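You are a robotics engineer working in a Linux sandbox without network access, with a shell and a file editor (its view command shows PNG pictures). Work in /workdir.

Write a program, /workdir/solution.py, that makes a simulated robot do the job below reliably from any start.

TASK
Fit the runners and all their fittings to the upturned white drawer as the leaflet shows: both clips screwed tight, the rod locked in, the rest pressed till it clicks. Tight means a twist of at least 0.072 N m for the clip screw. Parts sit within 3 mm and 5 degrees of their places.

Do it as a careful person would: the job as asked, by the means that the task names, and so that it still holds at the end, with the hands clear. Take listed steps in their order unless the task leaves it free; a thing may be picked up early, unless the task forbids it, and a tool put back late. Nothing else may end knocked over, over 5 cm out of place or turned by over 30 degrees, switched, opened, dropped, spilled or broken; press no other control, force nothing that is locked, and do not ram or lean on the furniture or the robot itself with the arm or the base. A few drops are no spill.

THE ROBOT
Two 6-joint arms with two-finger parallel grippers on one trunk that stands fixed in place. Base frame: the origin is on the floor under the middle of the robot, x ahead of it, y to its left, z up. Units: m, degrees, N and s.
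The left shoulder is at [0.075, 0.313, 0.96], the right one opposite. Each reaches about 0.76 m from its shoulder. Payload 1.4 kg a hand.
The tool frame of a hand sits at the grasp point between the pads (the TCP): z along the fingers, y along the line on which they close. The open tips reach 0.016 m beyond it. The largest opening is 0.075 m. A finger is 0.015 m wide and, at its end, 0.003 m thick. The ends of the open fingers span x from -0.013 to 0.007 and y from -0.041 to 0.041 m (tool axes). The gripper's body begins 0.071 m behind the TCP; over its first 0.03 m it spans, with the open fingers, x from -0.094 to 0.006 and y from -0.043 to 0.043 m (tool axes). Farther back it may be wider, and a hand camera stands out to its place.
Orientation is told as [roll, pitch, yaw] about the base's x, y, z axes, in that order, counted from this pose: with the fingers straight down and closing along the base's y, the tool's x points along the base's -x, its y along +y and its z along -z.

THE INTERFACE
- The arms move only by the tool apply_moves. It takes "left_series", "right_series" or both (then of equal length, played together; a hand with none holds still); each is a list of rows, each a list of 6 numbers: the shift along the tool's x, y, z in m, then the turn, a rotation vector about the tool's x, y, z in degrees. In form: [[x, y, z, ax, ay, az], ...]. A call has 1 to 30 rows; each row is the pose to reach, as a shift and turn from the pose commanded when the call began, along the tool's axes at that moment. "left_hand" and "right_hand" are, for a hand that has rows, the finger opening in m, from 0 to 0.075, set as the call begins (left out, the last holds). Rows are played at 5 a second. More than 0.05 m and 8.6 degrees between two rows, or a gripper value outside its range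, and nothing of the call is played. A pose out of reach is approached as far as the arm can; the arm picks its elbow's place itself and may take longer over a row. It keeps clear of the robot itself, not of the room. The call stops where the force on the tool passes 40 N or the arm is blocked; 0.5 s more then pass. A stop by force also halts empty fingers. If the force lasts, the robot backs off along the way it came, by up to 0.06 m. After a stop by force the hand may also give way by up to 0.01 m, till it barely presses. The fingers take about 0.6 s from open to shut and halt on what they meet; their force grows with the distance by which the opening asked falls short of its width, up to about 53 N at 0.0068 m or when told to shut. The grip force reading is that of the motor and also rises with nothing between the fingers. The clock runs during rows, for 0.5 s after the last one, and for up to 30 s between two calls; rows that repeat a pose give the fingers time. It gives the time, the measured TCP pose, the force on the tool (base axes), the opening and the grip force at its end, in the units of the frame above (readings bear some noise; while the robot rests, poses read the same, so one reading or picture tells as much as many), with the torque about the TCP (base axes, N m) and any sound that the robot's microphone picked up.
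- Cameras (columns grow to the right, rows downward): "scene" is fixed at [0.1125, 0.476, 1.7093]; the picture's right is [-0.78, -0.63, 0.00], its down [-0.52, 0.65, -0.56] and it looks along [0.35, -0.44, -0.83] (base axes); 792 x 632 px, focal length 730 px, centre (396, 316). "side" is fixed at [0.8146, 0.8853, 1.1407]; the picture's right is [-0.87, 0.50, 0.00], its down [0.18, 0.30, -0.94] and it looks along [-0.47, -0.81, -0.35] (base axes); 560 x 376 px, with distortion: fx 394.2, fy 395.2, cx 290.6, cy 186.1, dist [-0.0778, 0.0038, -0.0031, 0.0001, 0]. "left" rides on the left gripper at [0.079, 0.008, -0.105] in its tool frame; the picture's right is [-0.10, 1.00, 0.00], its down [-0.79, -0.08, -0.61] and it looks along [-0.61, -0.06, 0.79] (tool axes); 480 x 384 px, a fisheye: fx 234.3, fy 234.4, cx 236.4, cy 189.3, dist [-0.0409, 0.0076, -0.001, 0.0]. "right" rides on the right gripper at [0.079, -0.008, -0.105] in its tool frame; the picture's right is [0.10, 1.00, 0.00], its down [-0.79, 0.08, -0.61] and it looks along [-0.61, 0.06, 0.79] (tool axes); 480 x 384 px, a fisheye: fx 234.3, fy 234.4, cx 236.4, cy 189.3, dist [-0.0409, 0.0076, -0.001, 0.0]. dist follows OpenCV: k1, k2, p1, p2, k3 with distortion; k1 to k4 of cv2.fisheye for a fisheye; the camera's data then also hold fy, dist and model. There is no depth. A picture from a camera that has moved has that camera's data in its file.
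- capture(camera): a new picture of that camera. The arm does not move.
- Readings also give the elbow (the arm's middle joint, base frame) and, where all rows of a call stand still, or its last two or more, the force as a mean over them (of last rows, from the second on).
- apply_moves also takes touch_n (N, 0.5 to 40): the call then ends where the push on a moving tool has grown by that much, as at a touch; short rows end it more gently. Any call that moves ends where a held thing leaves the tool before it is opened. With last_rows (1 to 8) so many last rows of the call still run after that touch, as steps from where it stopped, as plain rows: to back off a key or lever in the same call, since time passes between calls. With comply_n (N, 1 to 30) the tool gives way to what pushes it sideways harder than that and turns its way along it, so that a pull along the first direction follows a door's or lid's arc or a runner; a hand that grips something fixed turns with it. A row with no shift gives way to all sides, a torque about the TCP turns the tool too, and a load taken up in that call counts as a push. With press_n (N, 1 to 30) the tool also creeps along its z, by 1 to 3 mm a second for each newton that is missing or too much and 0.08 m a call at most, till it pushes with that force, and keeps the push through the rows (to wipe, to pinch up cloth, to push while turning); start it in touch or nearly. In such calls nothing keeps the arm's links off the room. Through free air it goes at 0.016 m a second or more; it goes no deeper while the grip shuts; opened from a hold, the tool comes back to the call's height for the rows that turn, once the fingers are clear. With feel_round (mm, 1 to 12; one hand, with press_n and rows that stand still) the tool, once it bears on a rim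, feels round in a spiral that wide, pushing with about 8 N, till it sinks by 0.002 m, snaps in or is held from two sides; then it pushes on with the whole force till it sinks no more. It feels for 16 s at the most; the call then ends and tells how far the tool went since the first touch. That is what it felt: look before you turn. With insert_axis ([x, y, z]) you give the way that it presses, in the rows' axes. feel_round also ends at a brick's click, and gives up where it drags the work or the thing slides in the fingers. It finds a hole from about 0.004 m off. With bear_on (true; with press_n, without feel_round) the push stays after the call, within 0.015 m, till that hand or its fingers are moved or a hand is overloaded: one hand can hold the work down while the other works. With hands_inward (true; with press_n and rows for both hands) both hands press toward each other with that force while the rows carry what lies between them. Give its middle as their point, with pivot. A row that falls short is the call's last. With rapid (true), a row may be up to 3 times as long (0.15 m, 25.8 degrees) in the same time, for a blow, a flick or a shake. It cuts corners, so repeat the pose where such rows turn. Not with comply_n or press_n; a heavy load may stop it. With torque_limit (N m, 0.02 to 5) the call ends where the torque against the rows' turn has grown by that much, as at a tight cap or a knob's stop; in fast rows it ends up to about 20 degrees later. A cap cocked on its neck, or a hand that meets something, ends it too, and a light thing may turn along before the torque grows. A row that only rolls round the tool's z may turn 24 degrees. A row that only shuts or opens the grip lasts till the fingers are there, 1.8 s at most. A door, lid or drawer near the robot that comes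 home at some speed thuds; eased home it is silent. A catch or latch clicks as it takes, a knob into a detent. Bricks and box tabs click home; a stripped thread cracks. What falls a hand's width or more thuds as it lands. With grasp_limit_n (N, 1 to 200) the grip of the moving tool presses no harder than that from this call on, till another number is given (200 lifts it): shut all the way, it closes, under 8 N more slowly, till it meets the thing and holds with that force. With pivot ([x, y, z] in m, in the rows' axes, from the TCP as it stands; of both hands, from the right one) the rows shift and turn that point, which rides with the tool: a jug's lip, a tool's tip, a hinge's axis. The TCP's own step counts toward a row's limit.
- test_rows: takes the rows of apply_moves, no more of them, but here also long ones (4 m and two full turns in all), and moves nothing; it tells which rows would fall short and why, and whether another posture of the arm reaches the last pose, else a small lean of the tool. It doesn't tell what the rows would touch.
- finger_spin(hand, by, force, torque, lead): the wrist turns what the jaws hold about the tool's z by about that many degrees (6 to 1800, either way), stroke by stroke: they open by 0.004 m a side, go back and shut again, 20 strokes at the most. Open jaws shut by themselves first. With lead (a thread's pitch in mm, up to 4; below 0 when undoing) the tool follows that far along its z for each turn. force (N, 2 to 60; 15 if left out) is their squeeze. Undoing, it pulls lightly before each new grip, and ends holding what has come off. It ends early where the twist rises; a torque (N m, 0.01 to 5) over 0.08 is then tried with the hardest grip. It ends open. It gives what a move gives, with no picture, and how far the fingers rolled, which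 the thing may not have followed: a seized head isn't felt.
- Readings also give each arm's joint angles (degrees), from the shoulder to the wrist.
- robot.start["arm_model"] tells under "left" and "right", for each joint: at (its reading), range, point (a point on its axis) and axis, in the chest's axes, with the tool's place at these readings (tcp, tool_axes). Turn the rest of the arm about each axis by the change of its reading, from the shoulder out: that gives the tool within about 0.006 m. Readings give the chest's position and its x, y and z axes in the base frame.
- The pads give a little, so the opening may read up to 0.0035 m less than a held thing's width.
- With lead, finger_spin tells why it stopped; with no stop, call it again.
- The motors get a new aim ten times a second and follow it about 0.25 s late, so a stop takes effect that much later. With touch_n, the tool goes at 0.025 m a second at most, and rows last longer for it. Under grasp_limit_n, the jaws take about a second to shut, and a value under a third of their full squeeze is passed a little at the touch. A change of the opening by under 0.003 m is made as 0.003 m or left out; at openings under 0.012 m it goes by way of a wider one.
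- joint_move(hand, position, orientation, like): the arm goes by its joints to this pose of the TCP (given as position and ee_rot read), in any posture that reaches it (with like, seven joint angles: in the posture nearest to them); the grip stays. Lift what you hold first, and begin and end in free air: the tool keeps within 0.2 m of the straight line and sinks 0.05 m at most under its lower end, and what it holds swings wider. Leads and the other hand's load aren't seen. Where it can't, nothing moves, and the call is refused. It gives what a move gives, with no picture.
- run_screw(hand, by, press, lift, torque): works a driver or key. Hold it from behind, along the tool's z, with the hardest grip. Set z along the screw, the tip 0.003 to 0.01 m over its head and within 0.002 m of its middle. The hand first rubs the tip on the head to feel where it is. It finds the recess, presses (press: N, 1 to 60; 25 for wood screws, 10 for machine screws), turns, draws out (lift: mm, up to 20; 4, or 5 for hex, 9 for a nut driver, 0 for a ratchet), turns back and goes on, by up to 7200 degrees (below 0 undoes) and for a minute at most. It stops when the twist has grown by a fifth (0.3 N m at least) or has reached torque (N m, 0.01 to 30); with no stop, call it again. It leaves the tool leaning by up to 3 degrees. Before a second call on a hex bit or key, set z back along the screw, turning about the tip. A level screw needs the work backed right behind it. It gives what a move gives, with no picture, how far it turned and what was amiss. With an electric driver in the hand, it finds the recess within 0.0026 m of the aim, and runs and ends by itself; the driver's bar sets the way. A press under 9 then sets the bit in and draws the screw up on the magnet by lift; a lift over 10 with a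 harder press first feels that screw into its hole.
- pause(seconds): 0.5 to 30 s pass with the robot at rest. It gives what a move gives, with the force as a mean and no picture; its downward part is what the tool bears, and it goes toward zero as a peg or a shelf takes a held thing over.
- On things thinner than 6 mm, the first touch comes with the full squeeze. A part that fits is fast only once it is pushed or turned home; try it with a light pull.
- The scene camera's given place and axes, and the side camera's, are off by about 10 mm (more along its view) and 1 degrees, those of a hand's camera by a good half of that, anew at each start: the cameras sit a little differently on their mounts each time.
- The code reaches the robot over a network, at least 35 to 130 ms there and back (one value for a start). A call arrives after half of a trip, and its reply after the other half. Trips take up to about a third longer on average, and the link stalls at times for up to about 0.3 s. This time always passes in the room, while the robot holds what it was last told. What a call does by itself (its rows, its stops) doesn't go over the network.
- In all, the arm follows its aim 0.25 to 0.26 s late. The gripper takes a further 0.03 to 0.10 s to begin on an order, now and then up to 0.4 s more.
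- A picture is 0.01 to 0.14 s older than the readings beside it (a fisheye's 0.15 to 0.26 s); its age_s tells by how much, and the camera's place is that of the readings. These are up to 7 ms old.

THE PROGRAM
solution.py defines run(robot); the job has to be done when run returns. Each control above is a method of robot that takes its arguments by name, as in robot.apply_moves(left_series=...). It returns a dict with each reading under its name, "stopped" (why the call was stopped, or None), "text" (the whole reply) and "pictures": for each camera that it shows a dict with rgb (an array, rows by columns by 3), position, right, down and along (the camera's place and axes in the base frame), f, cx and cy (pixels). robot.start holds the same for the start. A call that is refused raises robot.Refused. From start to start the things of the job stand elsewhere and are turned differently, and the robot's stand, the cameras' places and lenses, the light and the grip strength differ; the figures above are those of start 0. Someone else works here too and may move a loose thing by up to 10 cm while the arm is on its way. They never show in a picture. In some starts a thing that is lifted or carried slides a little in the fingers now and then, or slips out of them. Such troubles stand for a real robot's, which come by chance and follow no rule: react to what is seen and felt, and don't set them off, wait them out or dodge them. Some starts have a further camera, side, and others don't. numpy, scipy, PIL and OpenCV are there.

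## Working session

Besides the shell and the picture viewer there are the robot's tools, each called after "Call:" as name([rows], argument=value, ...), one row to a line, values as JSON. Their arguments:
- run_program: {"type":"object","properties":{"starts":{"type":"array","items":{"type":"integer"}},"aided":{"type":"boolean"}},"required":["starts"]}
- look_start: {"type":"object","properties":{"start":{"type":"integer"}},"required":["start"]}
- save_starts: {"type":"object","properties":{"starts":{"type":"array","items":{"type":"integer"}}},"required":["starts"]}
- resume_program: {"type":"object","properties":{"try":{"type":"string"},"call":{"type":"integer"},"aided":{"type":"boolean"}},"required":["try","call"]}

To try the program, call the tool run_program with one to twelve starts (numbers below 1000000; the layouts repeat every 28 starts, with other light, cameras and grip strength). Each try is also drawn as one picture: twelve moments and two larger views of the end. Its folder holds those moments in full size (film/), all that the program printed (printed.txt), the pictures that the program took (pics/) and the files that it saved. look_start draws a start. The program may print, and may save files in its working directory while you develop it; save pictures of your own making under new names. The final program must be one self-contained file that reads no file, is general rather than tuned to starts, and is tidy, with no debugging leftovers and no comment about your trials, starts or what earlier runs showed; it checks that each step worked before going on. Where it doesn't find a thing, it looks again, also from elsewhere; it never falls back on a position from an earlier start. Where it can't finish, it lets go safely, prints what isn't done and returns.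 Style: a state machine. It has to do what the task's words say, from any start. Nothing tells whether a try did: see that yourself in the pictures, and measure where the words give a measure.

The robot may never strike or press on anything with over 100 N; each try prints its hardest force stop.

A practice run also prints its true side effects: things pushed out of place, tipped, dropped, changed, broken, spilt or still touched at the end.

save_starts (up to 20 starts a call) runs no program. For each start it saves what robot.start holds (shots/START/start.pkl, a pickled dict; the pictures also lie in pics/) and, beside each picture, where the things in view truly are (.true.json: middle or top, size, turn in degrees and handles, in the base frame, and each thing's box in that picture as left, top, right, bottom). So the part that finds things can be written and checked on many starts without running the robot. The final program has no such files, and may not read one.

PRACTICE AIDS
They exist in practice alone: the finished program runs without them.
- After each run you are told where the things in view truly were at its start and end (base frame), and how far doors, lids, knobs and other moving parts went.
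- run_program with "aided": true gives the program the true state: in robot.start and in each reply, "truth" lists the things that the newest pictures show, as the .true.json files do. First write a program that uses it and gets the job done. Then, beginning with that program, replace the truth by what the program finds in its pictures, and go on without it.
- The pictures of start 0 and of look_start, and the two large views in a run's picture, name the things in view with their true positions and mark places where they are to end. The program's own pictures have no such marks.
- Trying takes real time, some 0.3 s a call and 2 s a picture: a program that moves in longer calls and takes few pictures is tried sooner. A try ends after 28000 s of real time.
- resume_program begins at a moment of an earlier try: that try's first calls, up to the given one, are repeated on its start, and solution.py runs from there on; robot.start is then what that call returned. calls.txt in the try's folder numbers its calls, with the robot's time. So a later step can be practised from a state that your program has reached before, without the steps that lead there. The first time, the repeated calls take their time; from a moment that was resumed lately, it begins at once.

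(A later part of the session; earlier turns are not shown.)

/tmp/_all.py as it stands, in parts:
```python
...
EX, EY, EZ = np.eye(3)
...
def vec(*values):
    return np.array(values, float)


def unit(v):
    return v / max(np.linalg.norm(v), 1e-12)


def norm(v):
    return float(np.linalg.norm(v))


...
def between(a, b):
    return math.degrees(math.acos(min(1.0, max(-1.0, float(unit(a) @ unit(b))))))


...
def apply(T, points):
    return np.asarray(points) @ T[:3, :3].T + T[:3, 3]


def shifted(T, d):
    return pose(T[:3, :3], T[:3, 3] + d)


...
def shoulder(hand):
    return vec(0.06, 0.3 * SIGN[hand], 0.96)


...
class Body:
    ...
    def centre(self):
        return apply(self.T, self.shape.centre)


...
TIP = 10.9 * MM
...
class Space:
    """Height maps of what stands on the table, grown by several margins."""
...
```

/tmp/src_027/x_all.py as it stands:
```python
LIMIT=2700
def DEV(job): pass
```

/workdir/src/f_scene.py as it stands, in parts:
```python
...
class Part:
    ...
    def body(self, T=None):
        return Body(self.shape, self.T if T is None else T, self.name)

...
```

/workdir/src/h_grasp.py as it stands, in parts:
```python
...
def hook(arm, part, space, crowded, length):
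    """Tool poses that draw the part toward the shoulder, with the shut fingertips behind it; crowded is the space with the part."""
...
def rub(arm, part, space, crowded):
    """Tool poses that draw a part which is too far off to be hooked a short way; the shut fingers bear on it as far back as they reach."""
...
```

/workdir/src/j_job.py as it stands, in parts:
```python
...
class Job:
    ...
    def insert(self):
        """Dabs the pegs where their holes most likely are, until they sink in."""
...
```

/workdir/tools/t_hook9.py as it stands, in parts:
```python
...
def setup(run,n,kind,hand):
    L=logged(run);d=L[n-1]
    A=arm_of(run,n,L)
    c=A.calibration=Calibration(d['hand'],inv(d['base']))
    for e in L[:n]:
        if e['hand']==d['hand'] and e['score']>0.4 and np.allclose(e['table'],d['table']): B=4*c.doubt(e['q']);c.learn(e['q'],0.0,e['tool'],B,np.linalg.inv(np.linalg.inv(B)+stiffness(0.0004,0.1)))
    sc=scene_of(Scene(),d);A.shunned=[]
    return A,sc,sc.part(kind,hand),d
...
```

```bash
cd /workdir && sed -n 290,630p src/j_job.py
```

```text
            part.T, part.state, part.presumed = part.presumed, 'set', None
        for hand, places in ((part.hand, SURVEY), (part.hand, WIDER_SURVEY), (OTHER[part.hand], SURVEY + WIDER_SURVEY)):
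            if part.state == 'lost':
                self.use(hand)
                self.search(self.tour(places), [p for p in self.scene.parts if p.hand == part.hand])
        part.tries += 3 * (part.state == 'lost')
        return self.choose

    def search(self, views, parts):
        for part in parts:
            if part.state == 'lost' and not part.touched:
                drawn, shown = self.in_slot(part, views)
                if drawn > 50 and shown > 0.55 * drawn:
                    part.T, part.state = part.slot, 'slot'
        self.identify(views, parts)

    # ------------------------------------------------------------ taking and carrying

    def choose(self):
        """Picks what to do next. A part that has just been lost is looked for first."""
        part, self.parking = next((p for p in self.order if p.state != 'home'), None), None
        if part is None or self.hopeless(part):
            return self.restore
        if self.unsurveyed:
            return self.survey
        self.part = next((p for p in self.order if p.state == 'lost' and p.hint is not None), part)
        note_part(self)
        if self.part.state == 'lost':
            return self.find
        return self.tighten if part.state == 'set' and part.kind.name == 'screw' else self.take

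    def hopeless(self, part):
        return part.tries > MOST_TRIES or self.troubles > MOST_TROUBLES

    def take(self):
        """Plans how to take the part, with the hand on its side or, if that does badly, with the other.
        Where its seat or the part itself is hard to reach, that is put right first."""
        part, space = self.part, self.space(self.part)
        plan = Plan(self.arms[part.hand], part, space)
        nearer = self.pulling(part.hand) if plan.onward.min() > FAR_SEAT and plan.stretch > 0.6 and not self.parking else None
        if nearer is not None:
            return nearer
        self.grip = plan.take(part.failed)
        if part.state == 'loose' and (self.grip is None or self.grip.strain > 3.5):
            self.grip = cheapest([self.grip, Plan(self.arms[OTHER[part.hand]], part, space, plan).take(part.failed)])
        note_take(self, self.grip)
        awkward = part.state == 'loose' and (self.grip is None or self.grip.strain + len(part.failed) > 4.2)
        if self.parking == 'if it can be':
            part.spared += 1 if self.grip and self.grip.strain < 5 else 2
            return self.grasp if self.grip and self.grip.strain < 5 else self.choose
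        remedy = (self.make_room() or self.remedy()) if awkward else None
        part.tries += remedy is None
        return remedy or (self.grasp if self.grip else self.lose(part.body().centre()))

    def confirm(self, view):
        """The part's pose from a close view, or None if it isn't where it was; a pose that was found twice is trusted."""
        part = self.part
        if part.state == 'loose':
            prior = stiffness((0.0015, 0.0015, 0.0012), (1.5, 1.5, 4))
        else:
            prior = stiffness((0.01, 0.0004, 0.0004), 0.3) if part.kind.name == 'rod' else stiffness(0.0004, 0.7)
        score, T = self.refit(view, part.T, prior)
        shown = self.shows(view, T)
        note('hover', round(score, 2), round(shown, 2), off(T, part.T), told_off(self, part, T))
        likely = score > 0.25 and shown > 0.4 or score > 0.45 and (shown > 0.25 or part.state == 'set') or shown > 0.7
        if likely and part.apart(T, part.T) < 0.006:
            return T
        if (part.state != 'loose' or part.glints) and shown > 0.4 or part.doubted is not None and part.apart(part.doubted, part.T) < 0.004:
            return part.T
        part.doubted = part.T
        return None

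    def grasp(self):
        part, take = self.part, self.grip
        self.use(take.plan.arm.hand)
        arm, top = self.arm, apply(part.T, part.hull)[:, 2].max() - apply(take.tool, TIP * EZ)[2]
        heights = self.hover(take.tool, take.opening, min(max(top, 0.006), 0.022) + 0.007)
        T = self.confirm(self.look())
        if T is None:
            part.presumed = part.T if part.state == 'set' else None
            return self.lose(part.body().centre())
        M, part.T, part.doubted = T @ inv(part.T), T, None
        tool = M @ take.tool
        reached = self.reach(tool, [raised(tool, h, self.way_up(tool)) for h in heights]) < 0.003
        if reached:
            must(arm.hold(4, 0.0, grasp_limit_n=200))
            note('shut', arm.width, take.width, arm.squeeze)
        if not reached or arm.width < 0.003:
            part.failed.append(take.tool)
            arm.adrift |= not reached
            must(arm.hold(3, take.opening))
            self.rise(heights[0])
            return self.choose if part.state != 'loose' and not reached else self.lose(part.body().centre())
        fitting = -0.0042 < arm.width - take.width < 0.001
        fixed, self.pressed_before = part.state != 'loose' and fitting, part.state == 'set' and part.kind.name not in ('clip', 'rod')
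        part.state, part.touched, part.presumed = 'held', True, None
        self.held, self.width = take.held, max(arm.width + MM, take.width * fitting)
        view = self.look()
        self.held, self.seen = self.squared(inv(view.tool) @ M @ take.lying, take.held), 0.0 if fixed else 1.0
        self.sure = (self.see_held(view, 1.0 + take.rough, True) or fixed or fitting and bool(part.failed)) and not take.rough
        part.failed += [] if self.sure or take.rough else [take.tool]
        arm.burden, arm.burden_at, arm.heard, self.rounds = part.kind.weight, apply(self.held, part.balance), [], 0
        if self.pressed_before:
            self.target = part.nearest(part.seat, view.tool @ self.held)
            return self.press
        self.rise(0.024 if part.kind.name in ('screw', 'rod') else 0.016)
        return self.carry

    @staticmethod
    def squared(held, planned):
        """The part's pose in the hand once the pads have turned and pushed it to lie flat between them."""
        axis, middle = planned[1, :3], apply(inv(planned), GRIP_POINT)
        swing = np.cross(held[:3, :3] @ axis, EY)
        held = nudge(np.r_[0, 0, 0, unit(swing) * math.asin(min(norm(swing), 1))], apply(held, middle)) @ held
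        return shifted(held, -apply(held, middle)[1] * EY)

    def see_held(self, view, doubt=1.0, resting=False):
        """Corrects the part's pose in the hand from a view; tells whether the view showed it convincingly."""
        part, tool = self.part, view.tool
        fixed, R, pivot = self.scene.landmarks(part) + self.scene.surroundings(part), tool[:3, :3], apply(tool, GRIP_POINT)
        body = part.body(tool @ self.held)
        prior = stiffness(vec(0.7 * doubt, 0.25, 0.7 * doubt) * MM, (0.6, 1.5 * doubt, 0.6), R)
        ray, lying = unit(pivot - view.T[:3, 3]), resting * np.outer(EZ, EZ) / (0.35 * doubt * MM) ** 2
        prior[:3, :3] += lying if resting else np.outer(ray, ray) / (0.12 * MM) ** 2
        best = Fit([view], [body], fixed, pivot, prior, None, (4, 2.5, 1.5), 300)
        first = best.score
        if best.score < min(0.75 * self.seen, 0.5) and (self.rounds or not part.glints):
            slipped = doubt * (2 if first < 0.15 else 1)
            prior = stiffness((0.003, 0.0003, 0.003), (0.8, 2.5 * slipped, 0.8), R)
            prior[:3, :3] += lying
            for start in best_swings(view, [body], fixed, 12, keep=2):
                shift = (apply(start, pivot) - pivot) @ R * vec(1, 0, 1) @ R.T
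                fit = Fit([view], [body], fixed, pivot, prior, pose(None, shift), (5, 3.5, 2.5, 1.5), 300)
                near = norm(apply(fit.M, pivot) - pivot) < 0.0055 and angle(fit.M[:3, :3]) < 5 + 3 * doubt + 5 * (slipped - doubt)
                if near and fit.score > max(best.score, first + 0.12, 0.42) and fit.count > 15:
                    best = fit
        note('held', round(first, 2), round(best.score, 2), best.count, off(inv(tool) @ best.M @ body.T, self.held), told_off(self, part, best.M @ body.T))
        if best.score > 0.25 and best.count > 8:
            self.held = inv(tool) @ best.M @ body.T
        self.seen = max(best.score, 0.35)
        return best.score > 0.33 and best.count > 8 or part.glints

    def holding(self):
        must(self.arm.width > 0.003)

    def carry(self):
        self.holding()
        home = self.sure and not self.parking and not self.hopeless(self.part)
        self.target, self.rest = self.grip.plan.leave(self.held, self.width, home)
        note_leave(self, (self.target, self.rest))
        return self.insert if self.rest == SEAT else self.lay

    def lay(self):
        """Lays the held part down, to take it anew."""
        part, arm, space = self.part, self.arm, self.space()
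        tool = self.target @ inv(self.held)
        heights = self.hover(tool)
        self.holding()
        self.see_held(self.look())
        corners = apply(tool @ self.held, part.hull)
        tips = skin_at(tool[None, :3, :3], tool[None, :3, 3], self.width + 0.007)[0]
        points = np.vstack([corners, tips])
        clear = points[:, 2] - space.height(points)
        tool = raised(tool, -clear.min())
        must(arm.land(tool, points[clear.argmin()], 0.5, [raised(tool, h) for h in heights]))
        self.release()
        place = part.body().centre()
        note('laid', place * 1e3, told(self, part, place))
        found = self.inspect(place, [part])
        part.lays += [self.rest] * (1 if found and part.nearest_rest() == self.rest else 2)
        return self.choose if found else self.lose(place)

    def release(self):
        part, arm, T, space = self.part, self.arm, self.arm.pose(), self.space()
        gaps = np.minimum(self.width + 2 * vec(6, 3.5, 1.7) * MM, WIDEST)
        levels = space.clearance(arm.hand, *stack([raised(T, MM)] * 3), np.tile(arm.q, (3, 1)), gaps, 2)
        part.T, part.state, self.held, arm.burden = T @ self.held, 'loose', None, 0.0
        must(arm.hold(2, gaps[np.argmax(levels + vec(0, 0.1, 0.2) * (levels == 0))]))
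        self.rise(0.028)

    # ------------------------------------------------------------ bringing a part into reach

    def remedy(self):
        """The state that makes a part before or behind the board easier to take, or None."""
        part, corners = self.part, apply(self.part.T, self.part.hull)
        x, y, _ = part.body().centre()
        hand, behind, beside = 'left' if y > 0 else 'right', corners[:, 0].min() - 0.175, np.abs(corners[:, 1]).min() > 0.435
        if corners[:, 2].min() > 0.012 or abs(x) < 0.172:
            return None
        if x < 0:
            return None if beside else self.pushing(hand)
        state = self.pulling(hand) if behind < 0.045 and not beside else None
        if state is None and part.hooked < MOST_HOOKS and (beside or behind > 0.022):
            length = 0.06 if beside else np.clip(behind - 0.018, 0.02, 0.06)
            arm, space, crowded = self.arms[hand], self.space(part), self.space()
            self.stroke = hook(arm, part, space, crowded, length), 0.0
            if not self.stroke[0] and (self.grip is None or part.failed):
                self.stroke = rub(arm, part, space, crowded), RUBBING
            state = self.draw if self.stroke[0] else None
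        if state is None and not beside and (self.grip is None or self.grip.strain + len(part.failed) > 6):
            return self.pulling(hand) or (self.pulling(OTHER[hand]) if abs(y) < 0.2 else None)
        return state

    def make_room(self):
        """The state that lays aside a loose part which keeps the hand from this one, or None."""
        middle = self.part.body().centre()
        for other in self.order if self.grip is None or self.grip.strain > 6 else ():
            close = other is not self.part and norm(other.body().centre() - middle) < 0.09 + other.shape.radius
            if close and other.state == 'loose' and not other.touched and other.spared < 2:
                self.part, self.parking = other, 'if it can be'
                note_part(self)
                return self.take
        return None

    def pushing(self, hand):
        room = min(foot_at(self.scene.feet, 0.43 * SIGN[hand]) - 0.197, 0.045 if self.grip and self.grip.strain < 9 else 0.075)
        return self.sliding(hand, np.clip(room - self.scene.displaced(hand), 0, 0.03))

    def pulling(self, hand):
        return self.sliding(hand, -np.clip(0.13 + self.scene.displaced(hand), 0, 0.055))

    def sliding(self, hand, distance):
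        """The state that slides this hand's end of the board away by the distance, or by as much as it can; or None."""
        space = self.space()
        for share in (1, 0.7, 0.45):
            if abs(share * distance) > 0.012 and self.drags < MOST_DRAGS and handle(self.arms[hand], space, share * distance) is not None:
                self.shift = hand, share * distance
                return self.clear
        return None

    def clear(self):
        """Before the board is slid, finds every part and lays aside those that it could push off the table or out of reach."""
        hand, distance = self.shift
        for self.part in [p for p in self.order if p.state in ('lost', 'loose') and not self.hopeless(p)]:
            if self.part.state == 'lost':
                note_part(self)
                return self.find
            middle, corners = self.part.body().centre(), apply(self.part.T, self.part.hull)
            moved = apply(slide(hand, distance), middle)
            if distance < 0:
                swept = apply(inv(self.scene.table.T), moved)[0] < -0.15
            else:
                swept = 0 < corners[:, 0].min() < 0.175 + 1.3 * (moved - middle)[0] - 0.006 and self.part.spared < 2
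            if swept and corners[:, 2].min() < 0.012 and np.abs(corners[:, 1]).min() < 0.45:
                note_part(self)
                self.parking = 'by all means' if distance < 0 else 'if it can be'
                return self.take
        return self.drag

    def drag(self):
        """Slides one end of the board along the table; the hand bears some of its weight meanwhile."""
        hand, distance = self.shift
        self.use(hand)
        arm, way = self.arm, np.sign(distance) * self.scene.table.T[:3, 0]
        self.part, self.grip, self.drags = None, None, self.drags + 1
        tool, width = handle(arm, self.space(), distance), HANDLES[hand][2]
        must(tool is not None)
        note('drag', hand, distance, att(tool), tool[:3, 3] * 1e3)
        heights = self.hover(tool, width + 0.012, 0.02)
        self.look()
        self.reach(tool, [raised(tool, h) for h in heights], 0.0018)
        must(arm.hold(4, 0.0, grasp_limit_n=200) and abs(arm.width - width) < 0.005)
        start, pull, self.dragged, self.after = arm.pose(), 5.0, 0.0, self.relocate

        def bearing(force):
            T = slide(hand, min(self.dragged / distance, 1) * distance) @ start
            return arm.pushing(T, force, apply(T, GRIP_POINT))

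        for _ in range(45):
            free = arm.play([bearing(DRAG_LIFT * EZ + pull * way)] * 2)
            gain = (apply(arm.pose(), GRIP_POINT) - apply(start, GRIP_POINT))[0] - self.dragged
            self.dragged, pull = self.dragged + gain, pull + (gain * way[0] < 0.003)
            note('pull', pull, self.dragged * 1e3, arm.force, arm.width)
            arrived = self.dragged > max(distance - 0.009, 0.009) if distance > 0 else self.dragged < distance + 0.002
            if arrived or not free or pull > 23 or gain * way[0] < -0.005 or arm.width < width - 0.006:
                break
        if free:
            distance = self.dragged or distance
            arm.play([bearing(share * (DRAG_LIFT * EZ + 0.6 * pull * way)) for share in (0.8, 0.5, 0.2, 0, 0)])
        must(arm.hold(3, width + 0.012))
        self.rise(0.035)
        return self.relocate

    def relocate(self):
        """Finds where the board has got to. What lay loose by it may have moved, and is looked for anew."""
        arm, M, self.after = self.arm, slide(self.arm.hand, self.dragged), None
        for part in self.scene.parts:
            if part.state == 'loose' and apply(part.T, part.hull)[:, 2].min() < 0.011:
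                part.state, part.hint, part.failed = 'lost', part.body().centre(), []
        self.scene.follow(M)
        for each in self.arms.values():
            each.calibration.follow(M, 0.01)
        guessed = arm.calibration.base
        self.tour(((0.0, 0.33), (0.0, 0.17), (0.08, 0.25)))
        M = guessed @ inv(arm.calibration.base)
        M = pose(turn(EZ, math.degrees(math.atan2(M[1, 0], M[0, 0]))), M[:3, 3] * vec(1, 1, 0))
        self.scene.follow(M)
        self.arms[OTHER[arm.hand]].calibration.follow(M, 0.0)
        note_board(self, M)
        return self.choose

    def draw(self):
        """Draws a part nearer along the table, with the shut fingertips."""
        part, middle, (poses, force) = self.part, self.part.body().centre(), self.stroke
        self.use('left' if middle[1] > 0 else 'right')
        part.hooked += 1
        note('hook', force, len(poses), att(poses[0]), (apply(poses[0], TIP * EZ) - middle) * 1e3)
        arm, start = self.arm, poses[0]
        heights = self.hover(start, 0.0, 0.02)
        self.look()
        self.reach(raised(start, heights[0], self.way_up(start)), close=0.002)
        self.lose(middle + 0.7 * (poses[-1] - start)[:3, 3])
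        part.failed = []
        down, back = [raised(start, h, self.way_up(start)) for h in heights], poses[-1:] * 2 if force else poses[-2:-4:-1]
        must(arm.play(arm.through(down) + arm.through(poses[:1] + poses, force) + arm.through(back)))
        note('hooked', arm.miss(poses[-3]) * 1e3, told(self, part, part.hint))
        self.rise(0.035)
        return self.choose

    def restore(self):
        """Slides the board back to where it stood."""
        self.drags, self.restoring = self.drags * self.restoring, True
        for hand in sorted(SIGN, key=lambda hand: -abs(self.scene.displaced(hand))):
            away = self.scene.displaced(hand)
            state = self.sliding(hand, np.clip(-away, -0.07, 0.07)) if abs(away) > 0.02 else None
            if state is not None:
                return state
        return self.finish

    # ------------------------------------------------------------ fitting

    def at(self, height, aside=0.0):
        """The tool's pose for the held part this high over its seat."""
        return shifted(self.target, height * EZ + aside) @ inv(self.held)

    def offset(self):
        """Where the held part's pegs are, from where they are to be."""
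        return apply(self.arm.pose() @ self.held, self.part.pegs) - apply(self.target, self.part.pegs)

    def push(self, steps, aside=0.0, way=-EZ, rest=1):
        """Pushes the held part down, shaking; each step is a height and a force."""
```

```bash
cd /workdir && cat tools/t_hook9.py; cat tools/fake.py | head -60; cat tools/final.py; cat tools/t_chain.py
```

```text
import sys,re
sys.path.insert(0,'/workdir/tools')
from dev import *
load('a_base','b_shapes','c_vision','d_models','e_arm','f_scene','g_space','i_find','h_grasp')
def note(*a): pass
def setup(run,n,kind,hand):
    L=logged(run);d=L[n-1]
    A=arm_of(run,n,L)
    c=A.calibration=Calibration(d['hand'],inv(d['base']))
    for e in L[:n]:
        if e['hand']==d['hand'] and e['score']>0.4 and np.allclose(e['table'],d['table']): B=4*c.doubt(e['q']);c.learn(e['q'],0.0,e['tool'],B,np.linalg.inv(np.linalg.inv(B)+stiffness(0.0004,0.1)))
    sc=scene_of(Scene(),d);A.shunned=[]
    return A,sc,sc.part(kind,hand),d
if __name__=='__main__':
    A,sc,part,d=setup('runs/037_start609',321,'lock','right');part.state='loose'
    m=part.body().centre();S=apply(A.calibration.base,shoulder('right'));print(m,S,norm((m-S)[:2]),apply(inv(sc.table.T),m),sc.feet,np.ptp(apply(part.T,part.hull),axis=0))
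    way=unit((S-m)*vec(1,1,0))
    for k in range(0,30,5):
        part.T=shifted(part.T,way*0.005*(k>0));t=time.time()
        h=hook(A,part,Space(sc,part),Space(sc),0.06);print(k,len(h),h and (between(h[0][:3,2],-EZ),(apply(h[0],TIP*EZ)-part.body().centre())*1e3),time.time()-t)
    # farthest tip reach at height 4 mm
    way,R,skin,tips=drawing(A,m)
    sp=Space(sc,part)
    for D in np.arange(0.69,0.77,0.005):
        tip=S*vec(1,1,0)-way*D+0.004*EZ;p=tip-tips
        q,room=A.calibration.joints_many(R,p,0.0);ok=room>-6
        cl=np.zeros(len(R));cl[ok]=sp.clearance('right',R[ok],p[ok],q[ok],0.0,3)
        print(round(D,3),[(int(((room>r)&(cl>2)).sum())) for r in (1,0,-2,-4)],[(int(((room>r)&(cl>0)).sum())) for r in (1,0,-2,-4)],room[cl>2].max() if (cl>2).any() else None)
"""Dry run of solution.py on a crude kinematic stand-in.  usage: fake.py start"""
import sys,os,pickle,json,time
START=int(sys.argv[1]);d=f'/workdir/fake/f_start{START}';os.makedirs(d,exist_ok=True);os.chdir(d)
exec(compile(open('/workdir/solution.py').read(),'solution.py','exec'))
class Fake:
    class Refused(Exception): pass
    def __init__(s):
        rng=s.rng=np.random.default_rng(START);c,L=pickle.load(open('/workdir/v/loose.pkl','rb'))[START%28]
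        s.board=pose(None,c);s.scene=sc=Scene();s.t=0;s.spin={h:0 for h in SIGN}
        L=list(L)
        for k in('bearing','lock'):
            if rng.random()<0.45: L.append((k,vec(190,-rng.uniform(80,400),0) if rng.random()<0.5 else vec(rng.uniform(-150,150),-445,0),dict(tilt=90 if k=='bearing' else 0)))
        for k,q,t in L:
            p=sc.part(k,'left' if q[1]>0 else 'right');p.state='lost';sp=Space(sc)
            rests=[r for r in p.rests if r[1]>8];down=min(rests,key=lambda r:abs(between(r[0],-EZ)-t['tilt'])+rng.uniform(0,3))[0]
            R=turn(EZ,rng.uniform(0,360) if k!='runner' else 90)@facing(down);T=pose(R,q*MM*vec(1,1,0)-R@p.shape.centre*vec(1,1,0)-EZ*(R[2]@p.hull.T).min())
            out=EX*np.sign(q[0]) if abs(q[1])<432 else EY*np.sign(q[1])
            for i in range(40):
                P=apply(T,p.shape.points)
                if (P[:,2]-sp.height(P,0)).min()>-0.001: break
                T=shifted(T,out*MM)
            p.T,p.state=T,'loose'
        s.cal={h:Calibration(h,s.board) for h in SIGN};s.G={h:Gripper(h) for h in SIGN}
        for c in s.cal.values(): c.x[6:12]=rng.normal(size=6)*np.radians([.3,.5,.5,2,1,1])
        s.cmd={h:pose(DOWN,(0.25,0.46*SIGN[h],0.993)) for h in SIGN};s.q={h:solve(h,s.cmd[h]) for h in SIGN};s.w={h:0.075 for h in SIGN};s.held={h:None for h in SIGN};s.f=0
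        s.start=s.reply();s.start['pictures']={h:s.picture(h) for h in SIGN};s.start['pictures']['scene']=s.picture('scene');s.start['truth']=s.truth()
    def truth(s):
        return [dict(name=(p.hand+' ')*(p.kind.name=='runner')+NAMES[p.kind.name],centre=p.body().centre()*vec(1,1,1)+s.board[:3,3]+0*EZ,yaw=0,tilt=round(between(p.T[:3,2],EZ))) for p in s.scene.parts]
    def tool(s,h): return s.cal[h].true(s.q[h])
    def reply(s,**more):
        r=dict(stopped=None,t=s.t,text='',**more)
        for h in SIGN:
            T=forward(h,s.q[h]);r[h+'_position']=T[:3,3];r[h+'_ee_rot']=Rotation.from_matrix(T[:3,:3]@DOWN.T).as_euler('xyz',degrees=True)
            r[h+'_ft_force']=[0,0,s.f];r[h+'_moment']=[0,0,0.06+0.13*(s.spin[h]>2200)];r[h+'_grip_width']=s.w[h];r[h+'_grasp_force']=0
        return r
    def picture(s,h):
        if h=='scene':
            P=dict(f=730,cx=396,cy=316,rgb=np.zeros((632,792,3)));ax=np.array([[-.78,-.63,0],[-.52,.65,-.56],[.35,-.44,-.83]]).T;told_T=pose(Rotation.from_matrix(ax).as_matrix(),(.1125,.476,1.7093));T=inv(s.board)@told_T
        else:
            P=dict(f=234.3,fy=234.4,cx=236.4,cy=189.3,dist=[-.0409,.0076,-.001,0],model='fisheye',rgb=np.zeros((384,480,3)));told_T=forward(h,s.q[h])@s.G[h].camera;T=s.tool(h)@s.G[h].camera
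        P.update(position=told_T[:3,3],right=told_T[:3,0],down=told_T[:3,1],along=told_T[:3,2]);v=View(P);v.T=T
        y,x=np.mgrid[:v.height,:v.width].reshape(2,-1);sc=s.scene
        B=[sc.table,sc.board,sc.drawer,sc.driver]+[p.body() for p in sc.parts]+([] if h=='scene' else s.G[h].bodies(s.w[h],s.tool(h)))
        _,_,_,paint,n=cast(T[:3,3],v.rays(np.c_[x,y]),B);im=(shade(paint,n)*(1+0.08*n[:,:1]+0.04*n[:,1:2])).reshape(v.height,v.width,3).astype(np.float32)
        P['rgb']=np.clip(cv2.GaussianBlur(im,(0,0),0.8)+s.rng.normal(size=im.shape)*1.5,0,255).astype(np.uint8);return P
    def capture(s,camera):
        s.t+=2;return dict(pictures={camera:s.picture(camera)},truth=s.truth())
    def sunk(s,h,q,sp):
        p,H=s.held[h];T=s.cal[h].true(q)@H
        for home in(p.seat,p.slot):
            N=p.nearest(home,T)
            if norm(apply(T,p.pegs)[:2]-apply(N,p.pegs)[:2])<0.003 and gap(N,T)[1]<9: return N[2,3]+(p.kind.stands if home is p.seat and s.spin[h]==0 else 0)-T[2,3],T,home is p.seat
        P=apply(T,p.hull);return (sp.height(P)-P[:,2]).max(),T,False
    def apply_moves(s,**k):
        heard=stop=None
        for h in SIGN:
            rows=k.get(h+'_series')
            if not rows: continue
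            assert len(rows)<=30;lim=3 if k.get('rapid') else 1;prev=np.eye(4)
            for r in rows:
"""Builds the clean solution: the sources without their note lines."""
import re,sys
src=''.join(open(f'/workdir/src/{n}.py').read() for n in 'a_base b_shapes c_vision d_models e_arm f_scene g_space i_find h_grasp j_job'.split())
lines=[l for l in src.split('\n') if not re.match(r'\s*note(_\w+)?\(',l) and not l.endswith('#DEV')]
open(sys.argv[1] if len(sys.argv)>1 else '/workdir/solution.py','w').write('\n'.join(lines))
"""t_chain.py kind hand x y: chains of regrasps from each rest, with noise in the grip"""
import sys,re
sys.path.insert(0,'/workdir/tools')
from dev import *
load('a_base','b_shapes','c_vision','d_models','e_arm','f_scene','g_space','i_find','h_grasp')
def note(*a): pass
def att(T): return f"{between(T[:3,2],-EZ):.0f}{'c' if T[2,0]<-0.05 else 'f'}{T[2,1]:+.1f}"
def mk(hand,bx,by):
    A=Arm.__new__(Arm);A.hand,A.side=hand,SIGN[hand];A.calibration=Calibration(hand,pose(None,(bx,by,0.72)));A.shunned=[];return A
def chain_(A,sc,part,rng,verbose=False):
    out=[];part.spills=[];part.lays=[]
    for step in range(9):
        part.state='loose';plan=Plan(A,part,Space(sc,part));t=plan.take([])
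        if t is None: return out+['NONE']
        held=nudge(np.r_[rng.normal(size=3)*vec(0.8,0.2,0.8)*MM,np.radians(rng.normal(size=3)*vec(0.4,1,0.4))],GRIP_POINT)@t.held
        was=part.nearest_rest();T,rest=plan.leave(held,t.width,not t.rough)
        out.append(f"{t.cost:.0f}{'R'*t.rough}>{'SEAT' if rest==SEAT else rest}({att(T@inv(held))})")
        if verbose: print([ (r,round(min([v for v,s in zip(plan.values,plan.stages) if s[0]==r],default=-1),1)) for r in range(len(part.rests))] if plan.stages else '')
        if rest==SEAT: return out
        if rest>=0:
            down=part.rests[rest][0];d=max(part.twins@down,key=lambda d:-(T[:3,:3]@d)[2])
        else:
            part.T=T;rest=part.nearest_rest();d=max(part.twins@part.rests[rest][0],key=lambda d:-(T[:3,:3]@d)[2])
        c=apply(T,part.balance);R=facing(T[:3,:3]@d)@T[:3,:3];R=turn(EZ,rng.normal()*4)@R
        ground=Space(sc,part).height(c);part.T=pose(R,vec(c[0],c[1],ground)-R@part.balance-EZ*(R[2]@(part.hull-part.balance).T).min())
        if 'AFTER' in globals(): AFTER(part,was,rest,t)
    return out+['LOOP']
if __name__=='__main__':
    kind,hand,bx,by=sys.argv[1],sys.argv[2],float(sys.argv[3]),float(sys.argv[4]);A=mk(hand,bx,by);sc=Scene();sc.feet={h:(0.29,0) for h in SIGN};sc.ground=ground_heights(sc.table.T,sc.feet)
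    order=['clip','screw','lever','wheel','runner','damper','buffer','bearing','rod','lock']
    for p in sc.parts:
        if order.index(p.kind.name)<order.index(kind) or p.kind.name==kind and p.hand!=hand: p.T,p.state=p.seat,'home'
    part=sc.part(kind,hand);rng=np.random.default_rng(1)
    print([(i,round(between(d,-EZ)),np.round(d,1).tolist(),round(m)) for i,(d,m) in enumerate(part.rests)])
    for i,(down,m) in enumerate(part.rests):
        if m<9: continue
        for k in range(int(sys.argv[5]) if len(sys.argv)>5 else 2):
            R=turn(EZ,rng.uniform(0,360))@facing(down);c=vec(-0.03,0.24*SIGN[hand],0.018) if part.long else vec(-0.09,0.3*SIGN[hand],0.018)
            part.T=pose(R,c-R@part.balance-EZ*(R[2]@(part.hull-part.balance).T).min());t=time.time()
            if part.long: R=turn(EZ,90+rng.normal()*15+180*k)@facing(down);part.T=pose(R,c-R@part.balance-EZ*(R[2]@(part.hull-part.balance).T).min())
            print(i,' '.join(chain_(A,sc,part,rng,k==0 and i==4)),f'[{time.time()-t:.0f}s]',flush=True)
```

```bash
cd /workdir && export OMP_NUM_THREADS=1 && cat > tools/t_rub.py <<'EOF'
import sys
sys.path.insert(0,'/workdir/tools')
exec(open('/workdir/tools/t_hook9.py').read().split("if __name__")[0])
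A,sc,part,d=setup('runs/037_start609',321,'lock','right');part.state='loose'
m=part.body().centre();S=apply(A.calibration.base,shoulder('right'));print(m,S,norm((m-S)[:2]))
way=unit((S-m)*vec(1,1,0))
part.T=shifted(part.T,-way*0.015)
for k in range(-15,30,5):
    t=time.time()
    h=hook(A,part,Space(sc,part),Space(sc),0.06)
    r=rub(A,part,Space(sc,part),Space(sc))
    c=part.body().centre()
    print(k,round(norm((c-S)[:2]),3),'hook',len(h),'rub',len(r),r and (round(between(r[0][:3,2],-EZ)),np.round((apply(r[0],TIP*EZ)-c)*1e3),np.round((r[-1]-r[0])[:3,3]*1e3)),round(time.time()-t,1))
    part.T=shifted(part.T,way*0.005)
EOF
(timeout 500 python tools/t_rub.py > /tmp/rub.txt 2>&1 &) ; timeout 500 python tools/t_chain.py runner left 0.353 -0.015 2 2>&1 | tail -30; cat /tmp/rub.txt
```

```text
[(0, 90, [0.0, -1.0, 0.0], 39), (1, 147, [0.0, -0.5, 0.8], 18), (2, 44, [0.0, 0.7, -0.7], 5), (3, 23, [-0.0, -0.4, -0.9], 26), (4, 90, [-0.0, 1.0, -0.0], 41)]
0 8>3(49f-0.8) 1>SEAT(10f-0.0) [1s]
0 8>3(49f-0.8) 1>SEAT(10f-0.0) [1s]
1 19>0(61f+0.9) 8>3(49f-0.8) 1>SEAT(10f+0.0) [1s]
1 18>1(43c-0.5) 10>3(50f-0.8) 1>SEAT(11f-0.0) [1s]
3 1>SEAT(9f-0.0) [0s]
3 1>SEAT(20c-0.0) [0s]
[(0, np.float64(14.4)), (1, np.float64(16.4)), (2, -1), (3, np.float64(7.0)), (4, np.float64(51.2))]
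[(0, np.float64(14.4)), (1, np.float64(16.4)), (2, -1), (3, np.float64(7.0)), (4, np.float64(51.2))]
[(0, np.float64(14.4)), (1, np.float64(16.4)), (2, -1), (3, np.float64(7.0)), (4, np.float64(51.2))]

4 45>1(72c+0.9) 19>0(66c+0.9) 10>3(56c+0.8) 3>SEAT(10c-0.0) [2s]
4 46>1(73c-0.9) 19>0(62c-0.9) 8>3(49f-0.8) 1>SEAT(10f-0.0) [2s]
[ 0.3042 -0.3543  0.0061] [-0.4047 -0.2196  0.2419] 0.7215543428834049
-15 0.737 hook 0 rub 7 (70, array([21.,  3., 10.]), array([-29.,   6.,   0.])) 0.3
-10 0.732 hook 0 rub 8 (70, array([27.,  2., 10.]), array([-34.,   7.,   0.])) 0.3
-5 0.727 hook 13 rub 8 (70, array([ 25., -11.,  10.]), array([-34.,   7.,   0.])) 0.3
0 0.722 hook 14 rub 8 (65, array([ 25., -11.,   6.]), array([-34.,   7.,   0.])) 0.3
5 0.717 hook 14 rub 8 (65, array([ 25., -11.,   5.]), array([-34.,   7.,   0.])) 0.4
10 0.712 hook 14 rub 8 (60, array([ 25., -11.,   2.]), array([-34.,   7.,   0.])) 0.4
15 0.707 hook 14 rub 8 (60, array([ 26., -11.,   2.]), array([-34.,   7.,   0.])) 0.4
20 0.702 hook 14 rub 8 (60, array([ 26., -11.,   2.]), array([-34.,   7.,   0.])) 0.5
25 0.697 hook 14 rub 8 (60, array([ 24., -11.,   2.]), array([-34.,   7.,   0.])) 0.5
```

```bash
cd /workdir && export OMP_NUM_THREADS=1 && (timeout 240 python tools/fake.py 3 > /tmp/f3.txt 2>&1 &) ; timeout 240 python tools/fake.py 0 > /tmp/f0.txt 2>&1; tail -5 /tmp/f0.txt /tmp/f3.txt; for s in 0 3; do tail -3 fake/f_start$s/log.txt; grep -c . fake/f_start$s/log.txt; grep -n "Error\|Traceback" fake/f_start$s/log.txt | head; done
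```

```text
 4215 TIME
 4215 go 1 0
 4221 END sim 4221 calls 1822 real 232 cpu 231 rss 315 apply_moves 4 capture 51
1903
 2651 reach 0 [0.3 0.0 0.5] [0.3 0.0 0.5] [0.2 1.0 1.9 0.1 -0.0 0.6]
 2652 stroke 240 False 0 0 [2.8 4.4 0.5] TRUE([-100.0 -72.0 95.0] 0 0)
 2656 go 1 0
1436
tail: option used in invalid context -- 5
```

```bash
cd /workdir && tail -n 5 /tmp/f0.txt; tail -n 5 /tmp/f3.txt; python tools/brief.py fake/f_start0 fake/f_start3 2>&1 | cut -c1-900; sed -n 1,67p src/x_run.py
```

```text
left: ['right screw', 'left screw', 'left lever', 'left wheel', 'right lever', 'right wheel', 'right runner', 'left runner', 'left damper', 'left buffer', 'right damper', 'right buffer', 'right bearing', 'left bearing', 'rod', 'right lock', 'left lock'] troubles 0 sim 4221 calls 1822 real 232 cpu 231 rss
0 [('left wheel', 'slot'), ('right wheel', 'slot'), ('left lever', 'loose'), ('right lever', 'slot'), ('left runner', 'slot'), ('right runner', 'slot'), ('left damper', 'slot'), ('right damper', 'slot'), ('left buffer', 'loose'), ('right buffer', 'loose'), ('left bearing', 'loose'), ('right bearing', 'slot'), ('rod', 'slot'), ('left lock', 'slot'), ('right lock', 'loose')]
# fake/f_start0
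  126 +48  left clip:  Stg.pc
  174 +48  right clip:  Stg.pc
  222 +1125right screw:  Stg.c =xxx ? =xxx ? =xxx ? =xxx ? =xxx ? =xxx ? =xxx ? =xxx ? =xxx ? =xxx ? =xxx ? =xxx ? =xxx ? =xxx ? =xxx ? =xxx ? =xxx ? =xxx ? =xxx ? =xxx ?#
 1347 +1178left screw:  Stg.c =xxx ? =xxx ? =xxx ? =xxx ? =xxx ? =xxx ? =xxx ? =xxx ? =xxx ? =xxx ? =xxx ? =xxx ? =xxx ? =xxx ? =xxx ? =xxx ? =xxx ? =xxx ? =xxx ? =xxx ?#
 2525 +0   left lever:  LR
 2525 +0   left bearing:  LN
 2525 +557 left lever:  LRk ? LRk ? LRk ? LRk ? LRk ? LRk ? LRk ? LRk ? LRk ? LRk ? LRk ? LRk ? LRD ?
 3082 +15  left buffer:  ?
 3097 +20  right buffer:  ?
 3117 +15  left bearing:  ?
 3132 +14  right lock:  ?
 3146 +58  left lever:  LRD ?
 3204 +14  left buffer:  ?
 3218 +21  right buffer:  ?
 3239 +15  left bearing:  ?
 3254 +14  right lock:  ?
 3268 +58  left lever:  LRD ?
 3326 +15  left buffer:  ?
 3341 +20  right buffer:  ?
 3361 +15  left bearing:  ?
 3376 +14  right lock:  ?
 3390 +58  left lever:  LRD ?
 3448 +15  left buffer:  ?
 3463 +20  right buffer:  ?
 3483 +15  left bearing:  ?
 3498 +14  right lock:  ?
 3512 +58  left lever:  LRD ?
 3570 +15  left buffer:  ?
 3585 +20  right buffer:  ?
 3605 +15  left bearing:  ?
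 3620 +14  right lock:  ?
 3634 +58  left lever:  LRD ?
 3692 +15  left buffer:  ?
 3707 +20  right buffer:  ?
 3727 +15  left bearing:  ?
 3742 +14  right lock:  ?
 3756 +58  left lever:  LRD ?
 3814 +15  left buffer:  ?
 3829 +20  right buffer:  ?
 3849 +15  left bearing:  ?
 3864 +14  right lock:  ?
 3878 +58  left lever:  LRD ?
 3936 +15  left buffer:  ?
 3951 +20  right buffer:  ?
 3971 +15  left bearing:  ?
 3986 +14  right lock:  ?
 4000 +58  left lever:  LRD ?
 4058 +15  left buffer:  ?
 4073 +20  right buffer:  ?
 4093 +15  left bearing:  ?
 4108 +14  right lock:  ?
 4122 +58  left lever:  LRD ?
 4180 +15  left buffer:  ?
 4195 +26  right buffer:  ?
# fake/f_start3
  160 +49  left clip:  LND ?
  209 +15  left wheel:  ?
  224 +16  left buffer:  ?
  240 +18  right damper:  ?
  258 +17  right buffer:  ?
  275 +16  right bearing:  ?
  291 +21  left bearing:  ?
  312 +48  left clip:  LND ?
  360 +15  left wheel:  ?
  375 +15  left buffer:  ?
  390 +19  right damper:  ?
  409 +16  right buffer:  ?
  425 +16  right bearing:  ?
  441 +21  left bearing:  ?
  462 +48  left clip:  LND ?
  510 +15  left wheel:  ?
  525 +16  left buffer:  ?
  541 +18  right damper:  ?
  559 +16  right buffer:  ?
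  575 +17  right bearing:  ?
  592 +20  left bearing:  ?
  612 +48  left clip:  LND ?
  660 +15  left wheel:  ?
  675 +16  left buffer:  ?
  691 +18  right damper:  ?
  709 +17  right buffer:  ?
  726 +16  right bearing:  ?
  742 +21  left bearing:  ?
  763 +48  left clip:  LND ?
  811 +15  left wheel:  ?
  826 +15  left buffer:  ?
  841 +19  right damper:  ?
  860 +16  right buffer:  ?
  876 +16  right bearing:  ?
  892 +21  left bearing:  ?
  913 +48  left clip:  LND ?
  961 +15  left wheel:  ?
  976 +16  left buffer:  ?
  992 +18  right damper:  ?
 1010 +17  right buffer:  ?
 1027 +16  right bearing:  ?
 1043 +21  left bearing:  ?
 1064 +48  left clip:  LND ?
 1112 +15  left wheel:  ?
 1127 +15  left buffer:  ?
 1142 +19  right damper:  ?
 1161 +16  right buffer:  ?
 1177 +17  right bearing:  ?
 1194 +20  left bearing:  ?
 1214 +48  left clip:  LND ?
 1262 +15  left wheel:  ?
 1277 +16  left buffer:  ?
 1293 +18  right damper:  ?
 1311 +17  right buffer:  ?
 1328 +16  right bearing:  ?
 1344 +21  left bearing:  ?
 1365 +48  left clip:  LND ?
 1413 +15  left wheel:  ?
 1428 +15  left buffer:  ?
 1443 +19  right damper:  ?
 1462 +16  right buffer:  ?
 1478 +17  right bearing:  ?
 1495 +20  left bearing:  ?
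 1515 +48  left clip:  LND ?
 1563 +15  left wheel:  ?
 1578 +16  left buffer:  ?
 1594 +18  right damper:  ?
 1612 +17  right buffer:  ?
 1629 +16  right bearing:  ?
 1645 +21  left bearing:  ?
 1666 +48  left clip:  LND ?
 1714 +15  left wheel:  ?
 1729 +16  left buffer:  ?
 1745 +19  right damper:  ?
 1764 +16  right buffer:  ?
 1780 +17  right bearing:  ?
 1797 +20  left bearing:  ?
 1817 +48  left clip:  LND ?
 1865 +15  left wheel:  ?
 1880 +16  left buffer:  ?
 1896 +18  right damper:  ?
 1914 +17  right buffer:  ?
 1931 +16  right bearing:  ?
 1947 +21  left bearing:  ?
 1968 +48  left clip:  LND ?
 2016 +15  left wheel:  ?
 2031 +16  left buffer:  ?
 2047 +18  right damper:  ?
 2065 +17  right buffer:  ?
 2082 +16  right bearing:  ?
 2098 +21  left bearing:  ?
 2119 +47  left clip:  LND ?
 2166 +16  left wheel:  ?
 2182 +15  left buffer:  ?
 2197 +18  right damper:  ?
 2215 +17  right buffer:  ?
 2232 +16  right bearing:  ?
 2248 +21  left bearing:  ?
 2269 +175 left clip:  LN ? LN ? LN ? LN ? LN ? LN ? LN ? LN ? LN ? LN ? LN ? LN ? LN ? LN#
 2444 +50  right clip:  Stg.pc
 2494 +304 right screw:  Stg.c =xxx ? =xxx ? =xxx ? =xxx ? =xxx ?

def fmt(a):
    if isinstance(a,(float,np.floating)): return f'{a:.4g}'
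    if isinstance(a,np.ndarray): return '['+' '.join(f'{x:.1f}' for x in a.ravel())+']'
    if isinstance(a,(tuple,list)): return '('+' '.join(map(fmt,a))+')'
    return str(a)
SPY=None
HOST=dict(clip='',screw='clip',wheel='clip',lever='clip',runner='',damper='runner',buffer='runner',bearing='runner',rod='bearing',lock='bearing')
def note(*a): log(f'{SPY.t:5.0f} '+' '.join(map(fmt,a)))
def truths():
    B=inv(BOARD);return [dict(t,centre=apply(B,t['centre'])) for t in SPY.truth]
def truth_of(job,part,near):
    if not SPY.truth or BOARD is None: return None
    L=[t for t in truths() if NAMES[part.kind.name] in t['name']]
    if not L: return None
    t=min(L,key=lambda t:norm(t['centre']-near))
    return t if norm(t['centre']-near)<0.12 else None
def told(job,part,near):
    t=truth_of(job,part,near)
    return '' if t is None else 'TRUE'+fmt((t['centre']*1e3,t['yaw'],t['tilt']))
def told_off(job,part,T):
    c=part.body(T).centre();t=truth_of(job,part,c)
    return f'tilt {between(T[:3,2],EZ):.0f}'+('' if t is None else f"/{t['tilt']} ERR"+fmt((c-t['centre'])*1e3))
def note_board(job,M):
    global BOARD
    if BOARD is not None:
        SPY.capture(camera='scene');A,B=[],[]
        for p in job.scene.parts:
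            if p.state in('slot','home'):
                c=p.body().centre();guess=apply(BOARD0@inv(job.scene.table.T),c)
                L=[t['centre'] for t in SPY.truth if NAMES[p.kind.name] in t['name'] and norm(t['centre']-guess)<0.03]
                if len(L)==1: A.append(c[:2]);B.append(L[0][:2])
        if len(A)>2:
            A,B=np.array(A),np.array(B);a,b=A-A.mean(0),B-B.mean(0);R=turn(EZ,math.degrees(math.atan2((a[:,0]*b[:,1]-a[:,1]*b[:,0]).sum(),(a*b).sum())))
            BOARD=pose(R,np.r_[B.mean(0)-R[:2,:2]@A.mean(0),.72])
    ends=lambda T:vec(*[apply(T,HANDLE_Y*s*EY)[0] for s in(1,-1)],T[1,3])*1e3
    note('moved',ends(inv(job.scene.table.T)),'' if BOARD is None else ('TRUE',ends(inv(BOARD0)@BOARD)),'corr',off(M,np.eye(4)))
VIEWS=open('views.pk','wb')
def note_view(job,view,expected):
    SPY.pics+=1
    d=keep(view,hand=job.arm.hand,n=SPY.pics,call=SPY.n,tool=view.tool,held=job.held,part=job.part and job.part.name,parts=[(p.state,p.T) for p in job.scene.parts],q=job.arm.q,mount=job.arm.mount,base=job.arm.calibration.base,table=job.scene.table.T,feet=dict(job.scene.feet));del d['rgb']
    pickle.dump(d,VIEWS);VIEWS.flush();note(f'  view {SPY.pics} #{SPY.n}',round(view.score,2),off(view.tool,expected))
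def att(T): return f"lean{between(T[:3,2],-EZ):.0f}{'c' if T[2,0]<-0.05 else 'f'} cz{T[2,1]:.1f}"
def note_part(job): note('==',job.part.name,job.part.state,job.part.tries,f'#{SPY.n}',job.part.body().centre()*1e3,f'tilt {between(job.part.T[:3,2],EZ):.0f}')
def note_take(job,t):
    if t is None: return note('take NONE')
    G=inv(t.held);note(f'take {t.plan.arm.hand[0].upper()} {t.strain:.1f}/{t.cost:.1f} w{t.width*1e3:.0f} o{t.opening*1e3:.0f}',att(t.tool),'tip',apply(G,(0,0,TIP))*1e3,'c',G[:3,1],'ROUGH'*t.rough)
def note_leave(job,L): note('leave',L and (L[1],att(L[0]@inv(job.held)),L[0][:3,3]*1e3,f'tilt {between(L[0][:3,2],EZ):.0f}'))
def run(robot):
    global SPY,BOARD,BOARD0
    SPY=robot=Spy(robot);BOARD=BOARD0=true_board(robot) if robot.start.get('truth') else None
    job=Job(robot);DEV(job);state,troubles=job.park,0;skipped=[];late=False
    while troubles<25:
        if state is None: break
        if state==job.restore:
            p=next((p for p in job.order if p.state!='home'),None)
            if p is not None and p.tries>MOST_TRIES and robot.t<LIMIT:
                skipped.append(p);note('GIVE UP',p.name)
                job.order=[o for o in job.order if o is not p and not(HOST[o.kind.name]==p.kind.name and p.hand in(o.hand,'left' if o.kind.name=='rod' else ''))];state=job.choose
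        if robot.t>LIMIT and job.held is None and state==job.choose and not late:
            note('TIME');late=True;skipped+=job.order;job.order=[];job.unsurveyed=[]
        if robot.t>LIMIT+400: break
        try: state=state()
        except Exception as e:
            note('TROUBLE',state.__name__,repr(e)[:100],traceback.format_exc()[-700:] if not isinstance(e,Trouble) else [f.name for f in traceback.extract_tb(e.__traceback__)][1:-1]);state=job.recover;troubles+=1+4*(not isinstance(e,Trouble))
    note('END',stamp(robot))
    print('left:',[p.name for p in skipped+job.order if p.state!='home'],'troubles',troubles,stamp(robot)[:40])
```

```bash
cd /workdir && rm -rf fake/f_start0 fake/f_start3; cp -r src bak/src_038; cat src/x_all.py; df -h /workdir | tail -1
```

```text
LIMIT=4200
def DEV(job): pass
/dev/vda        252G  7.2G   74G   9% /
```

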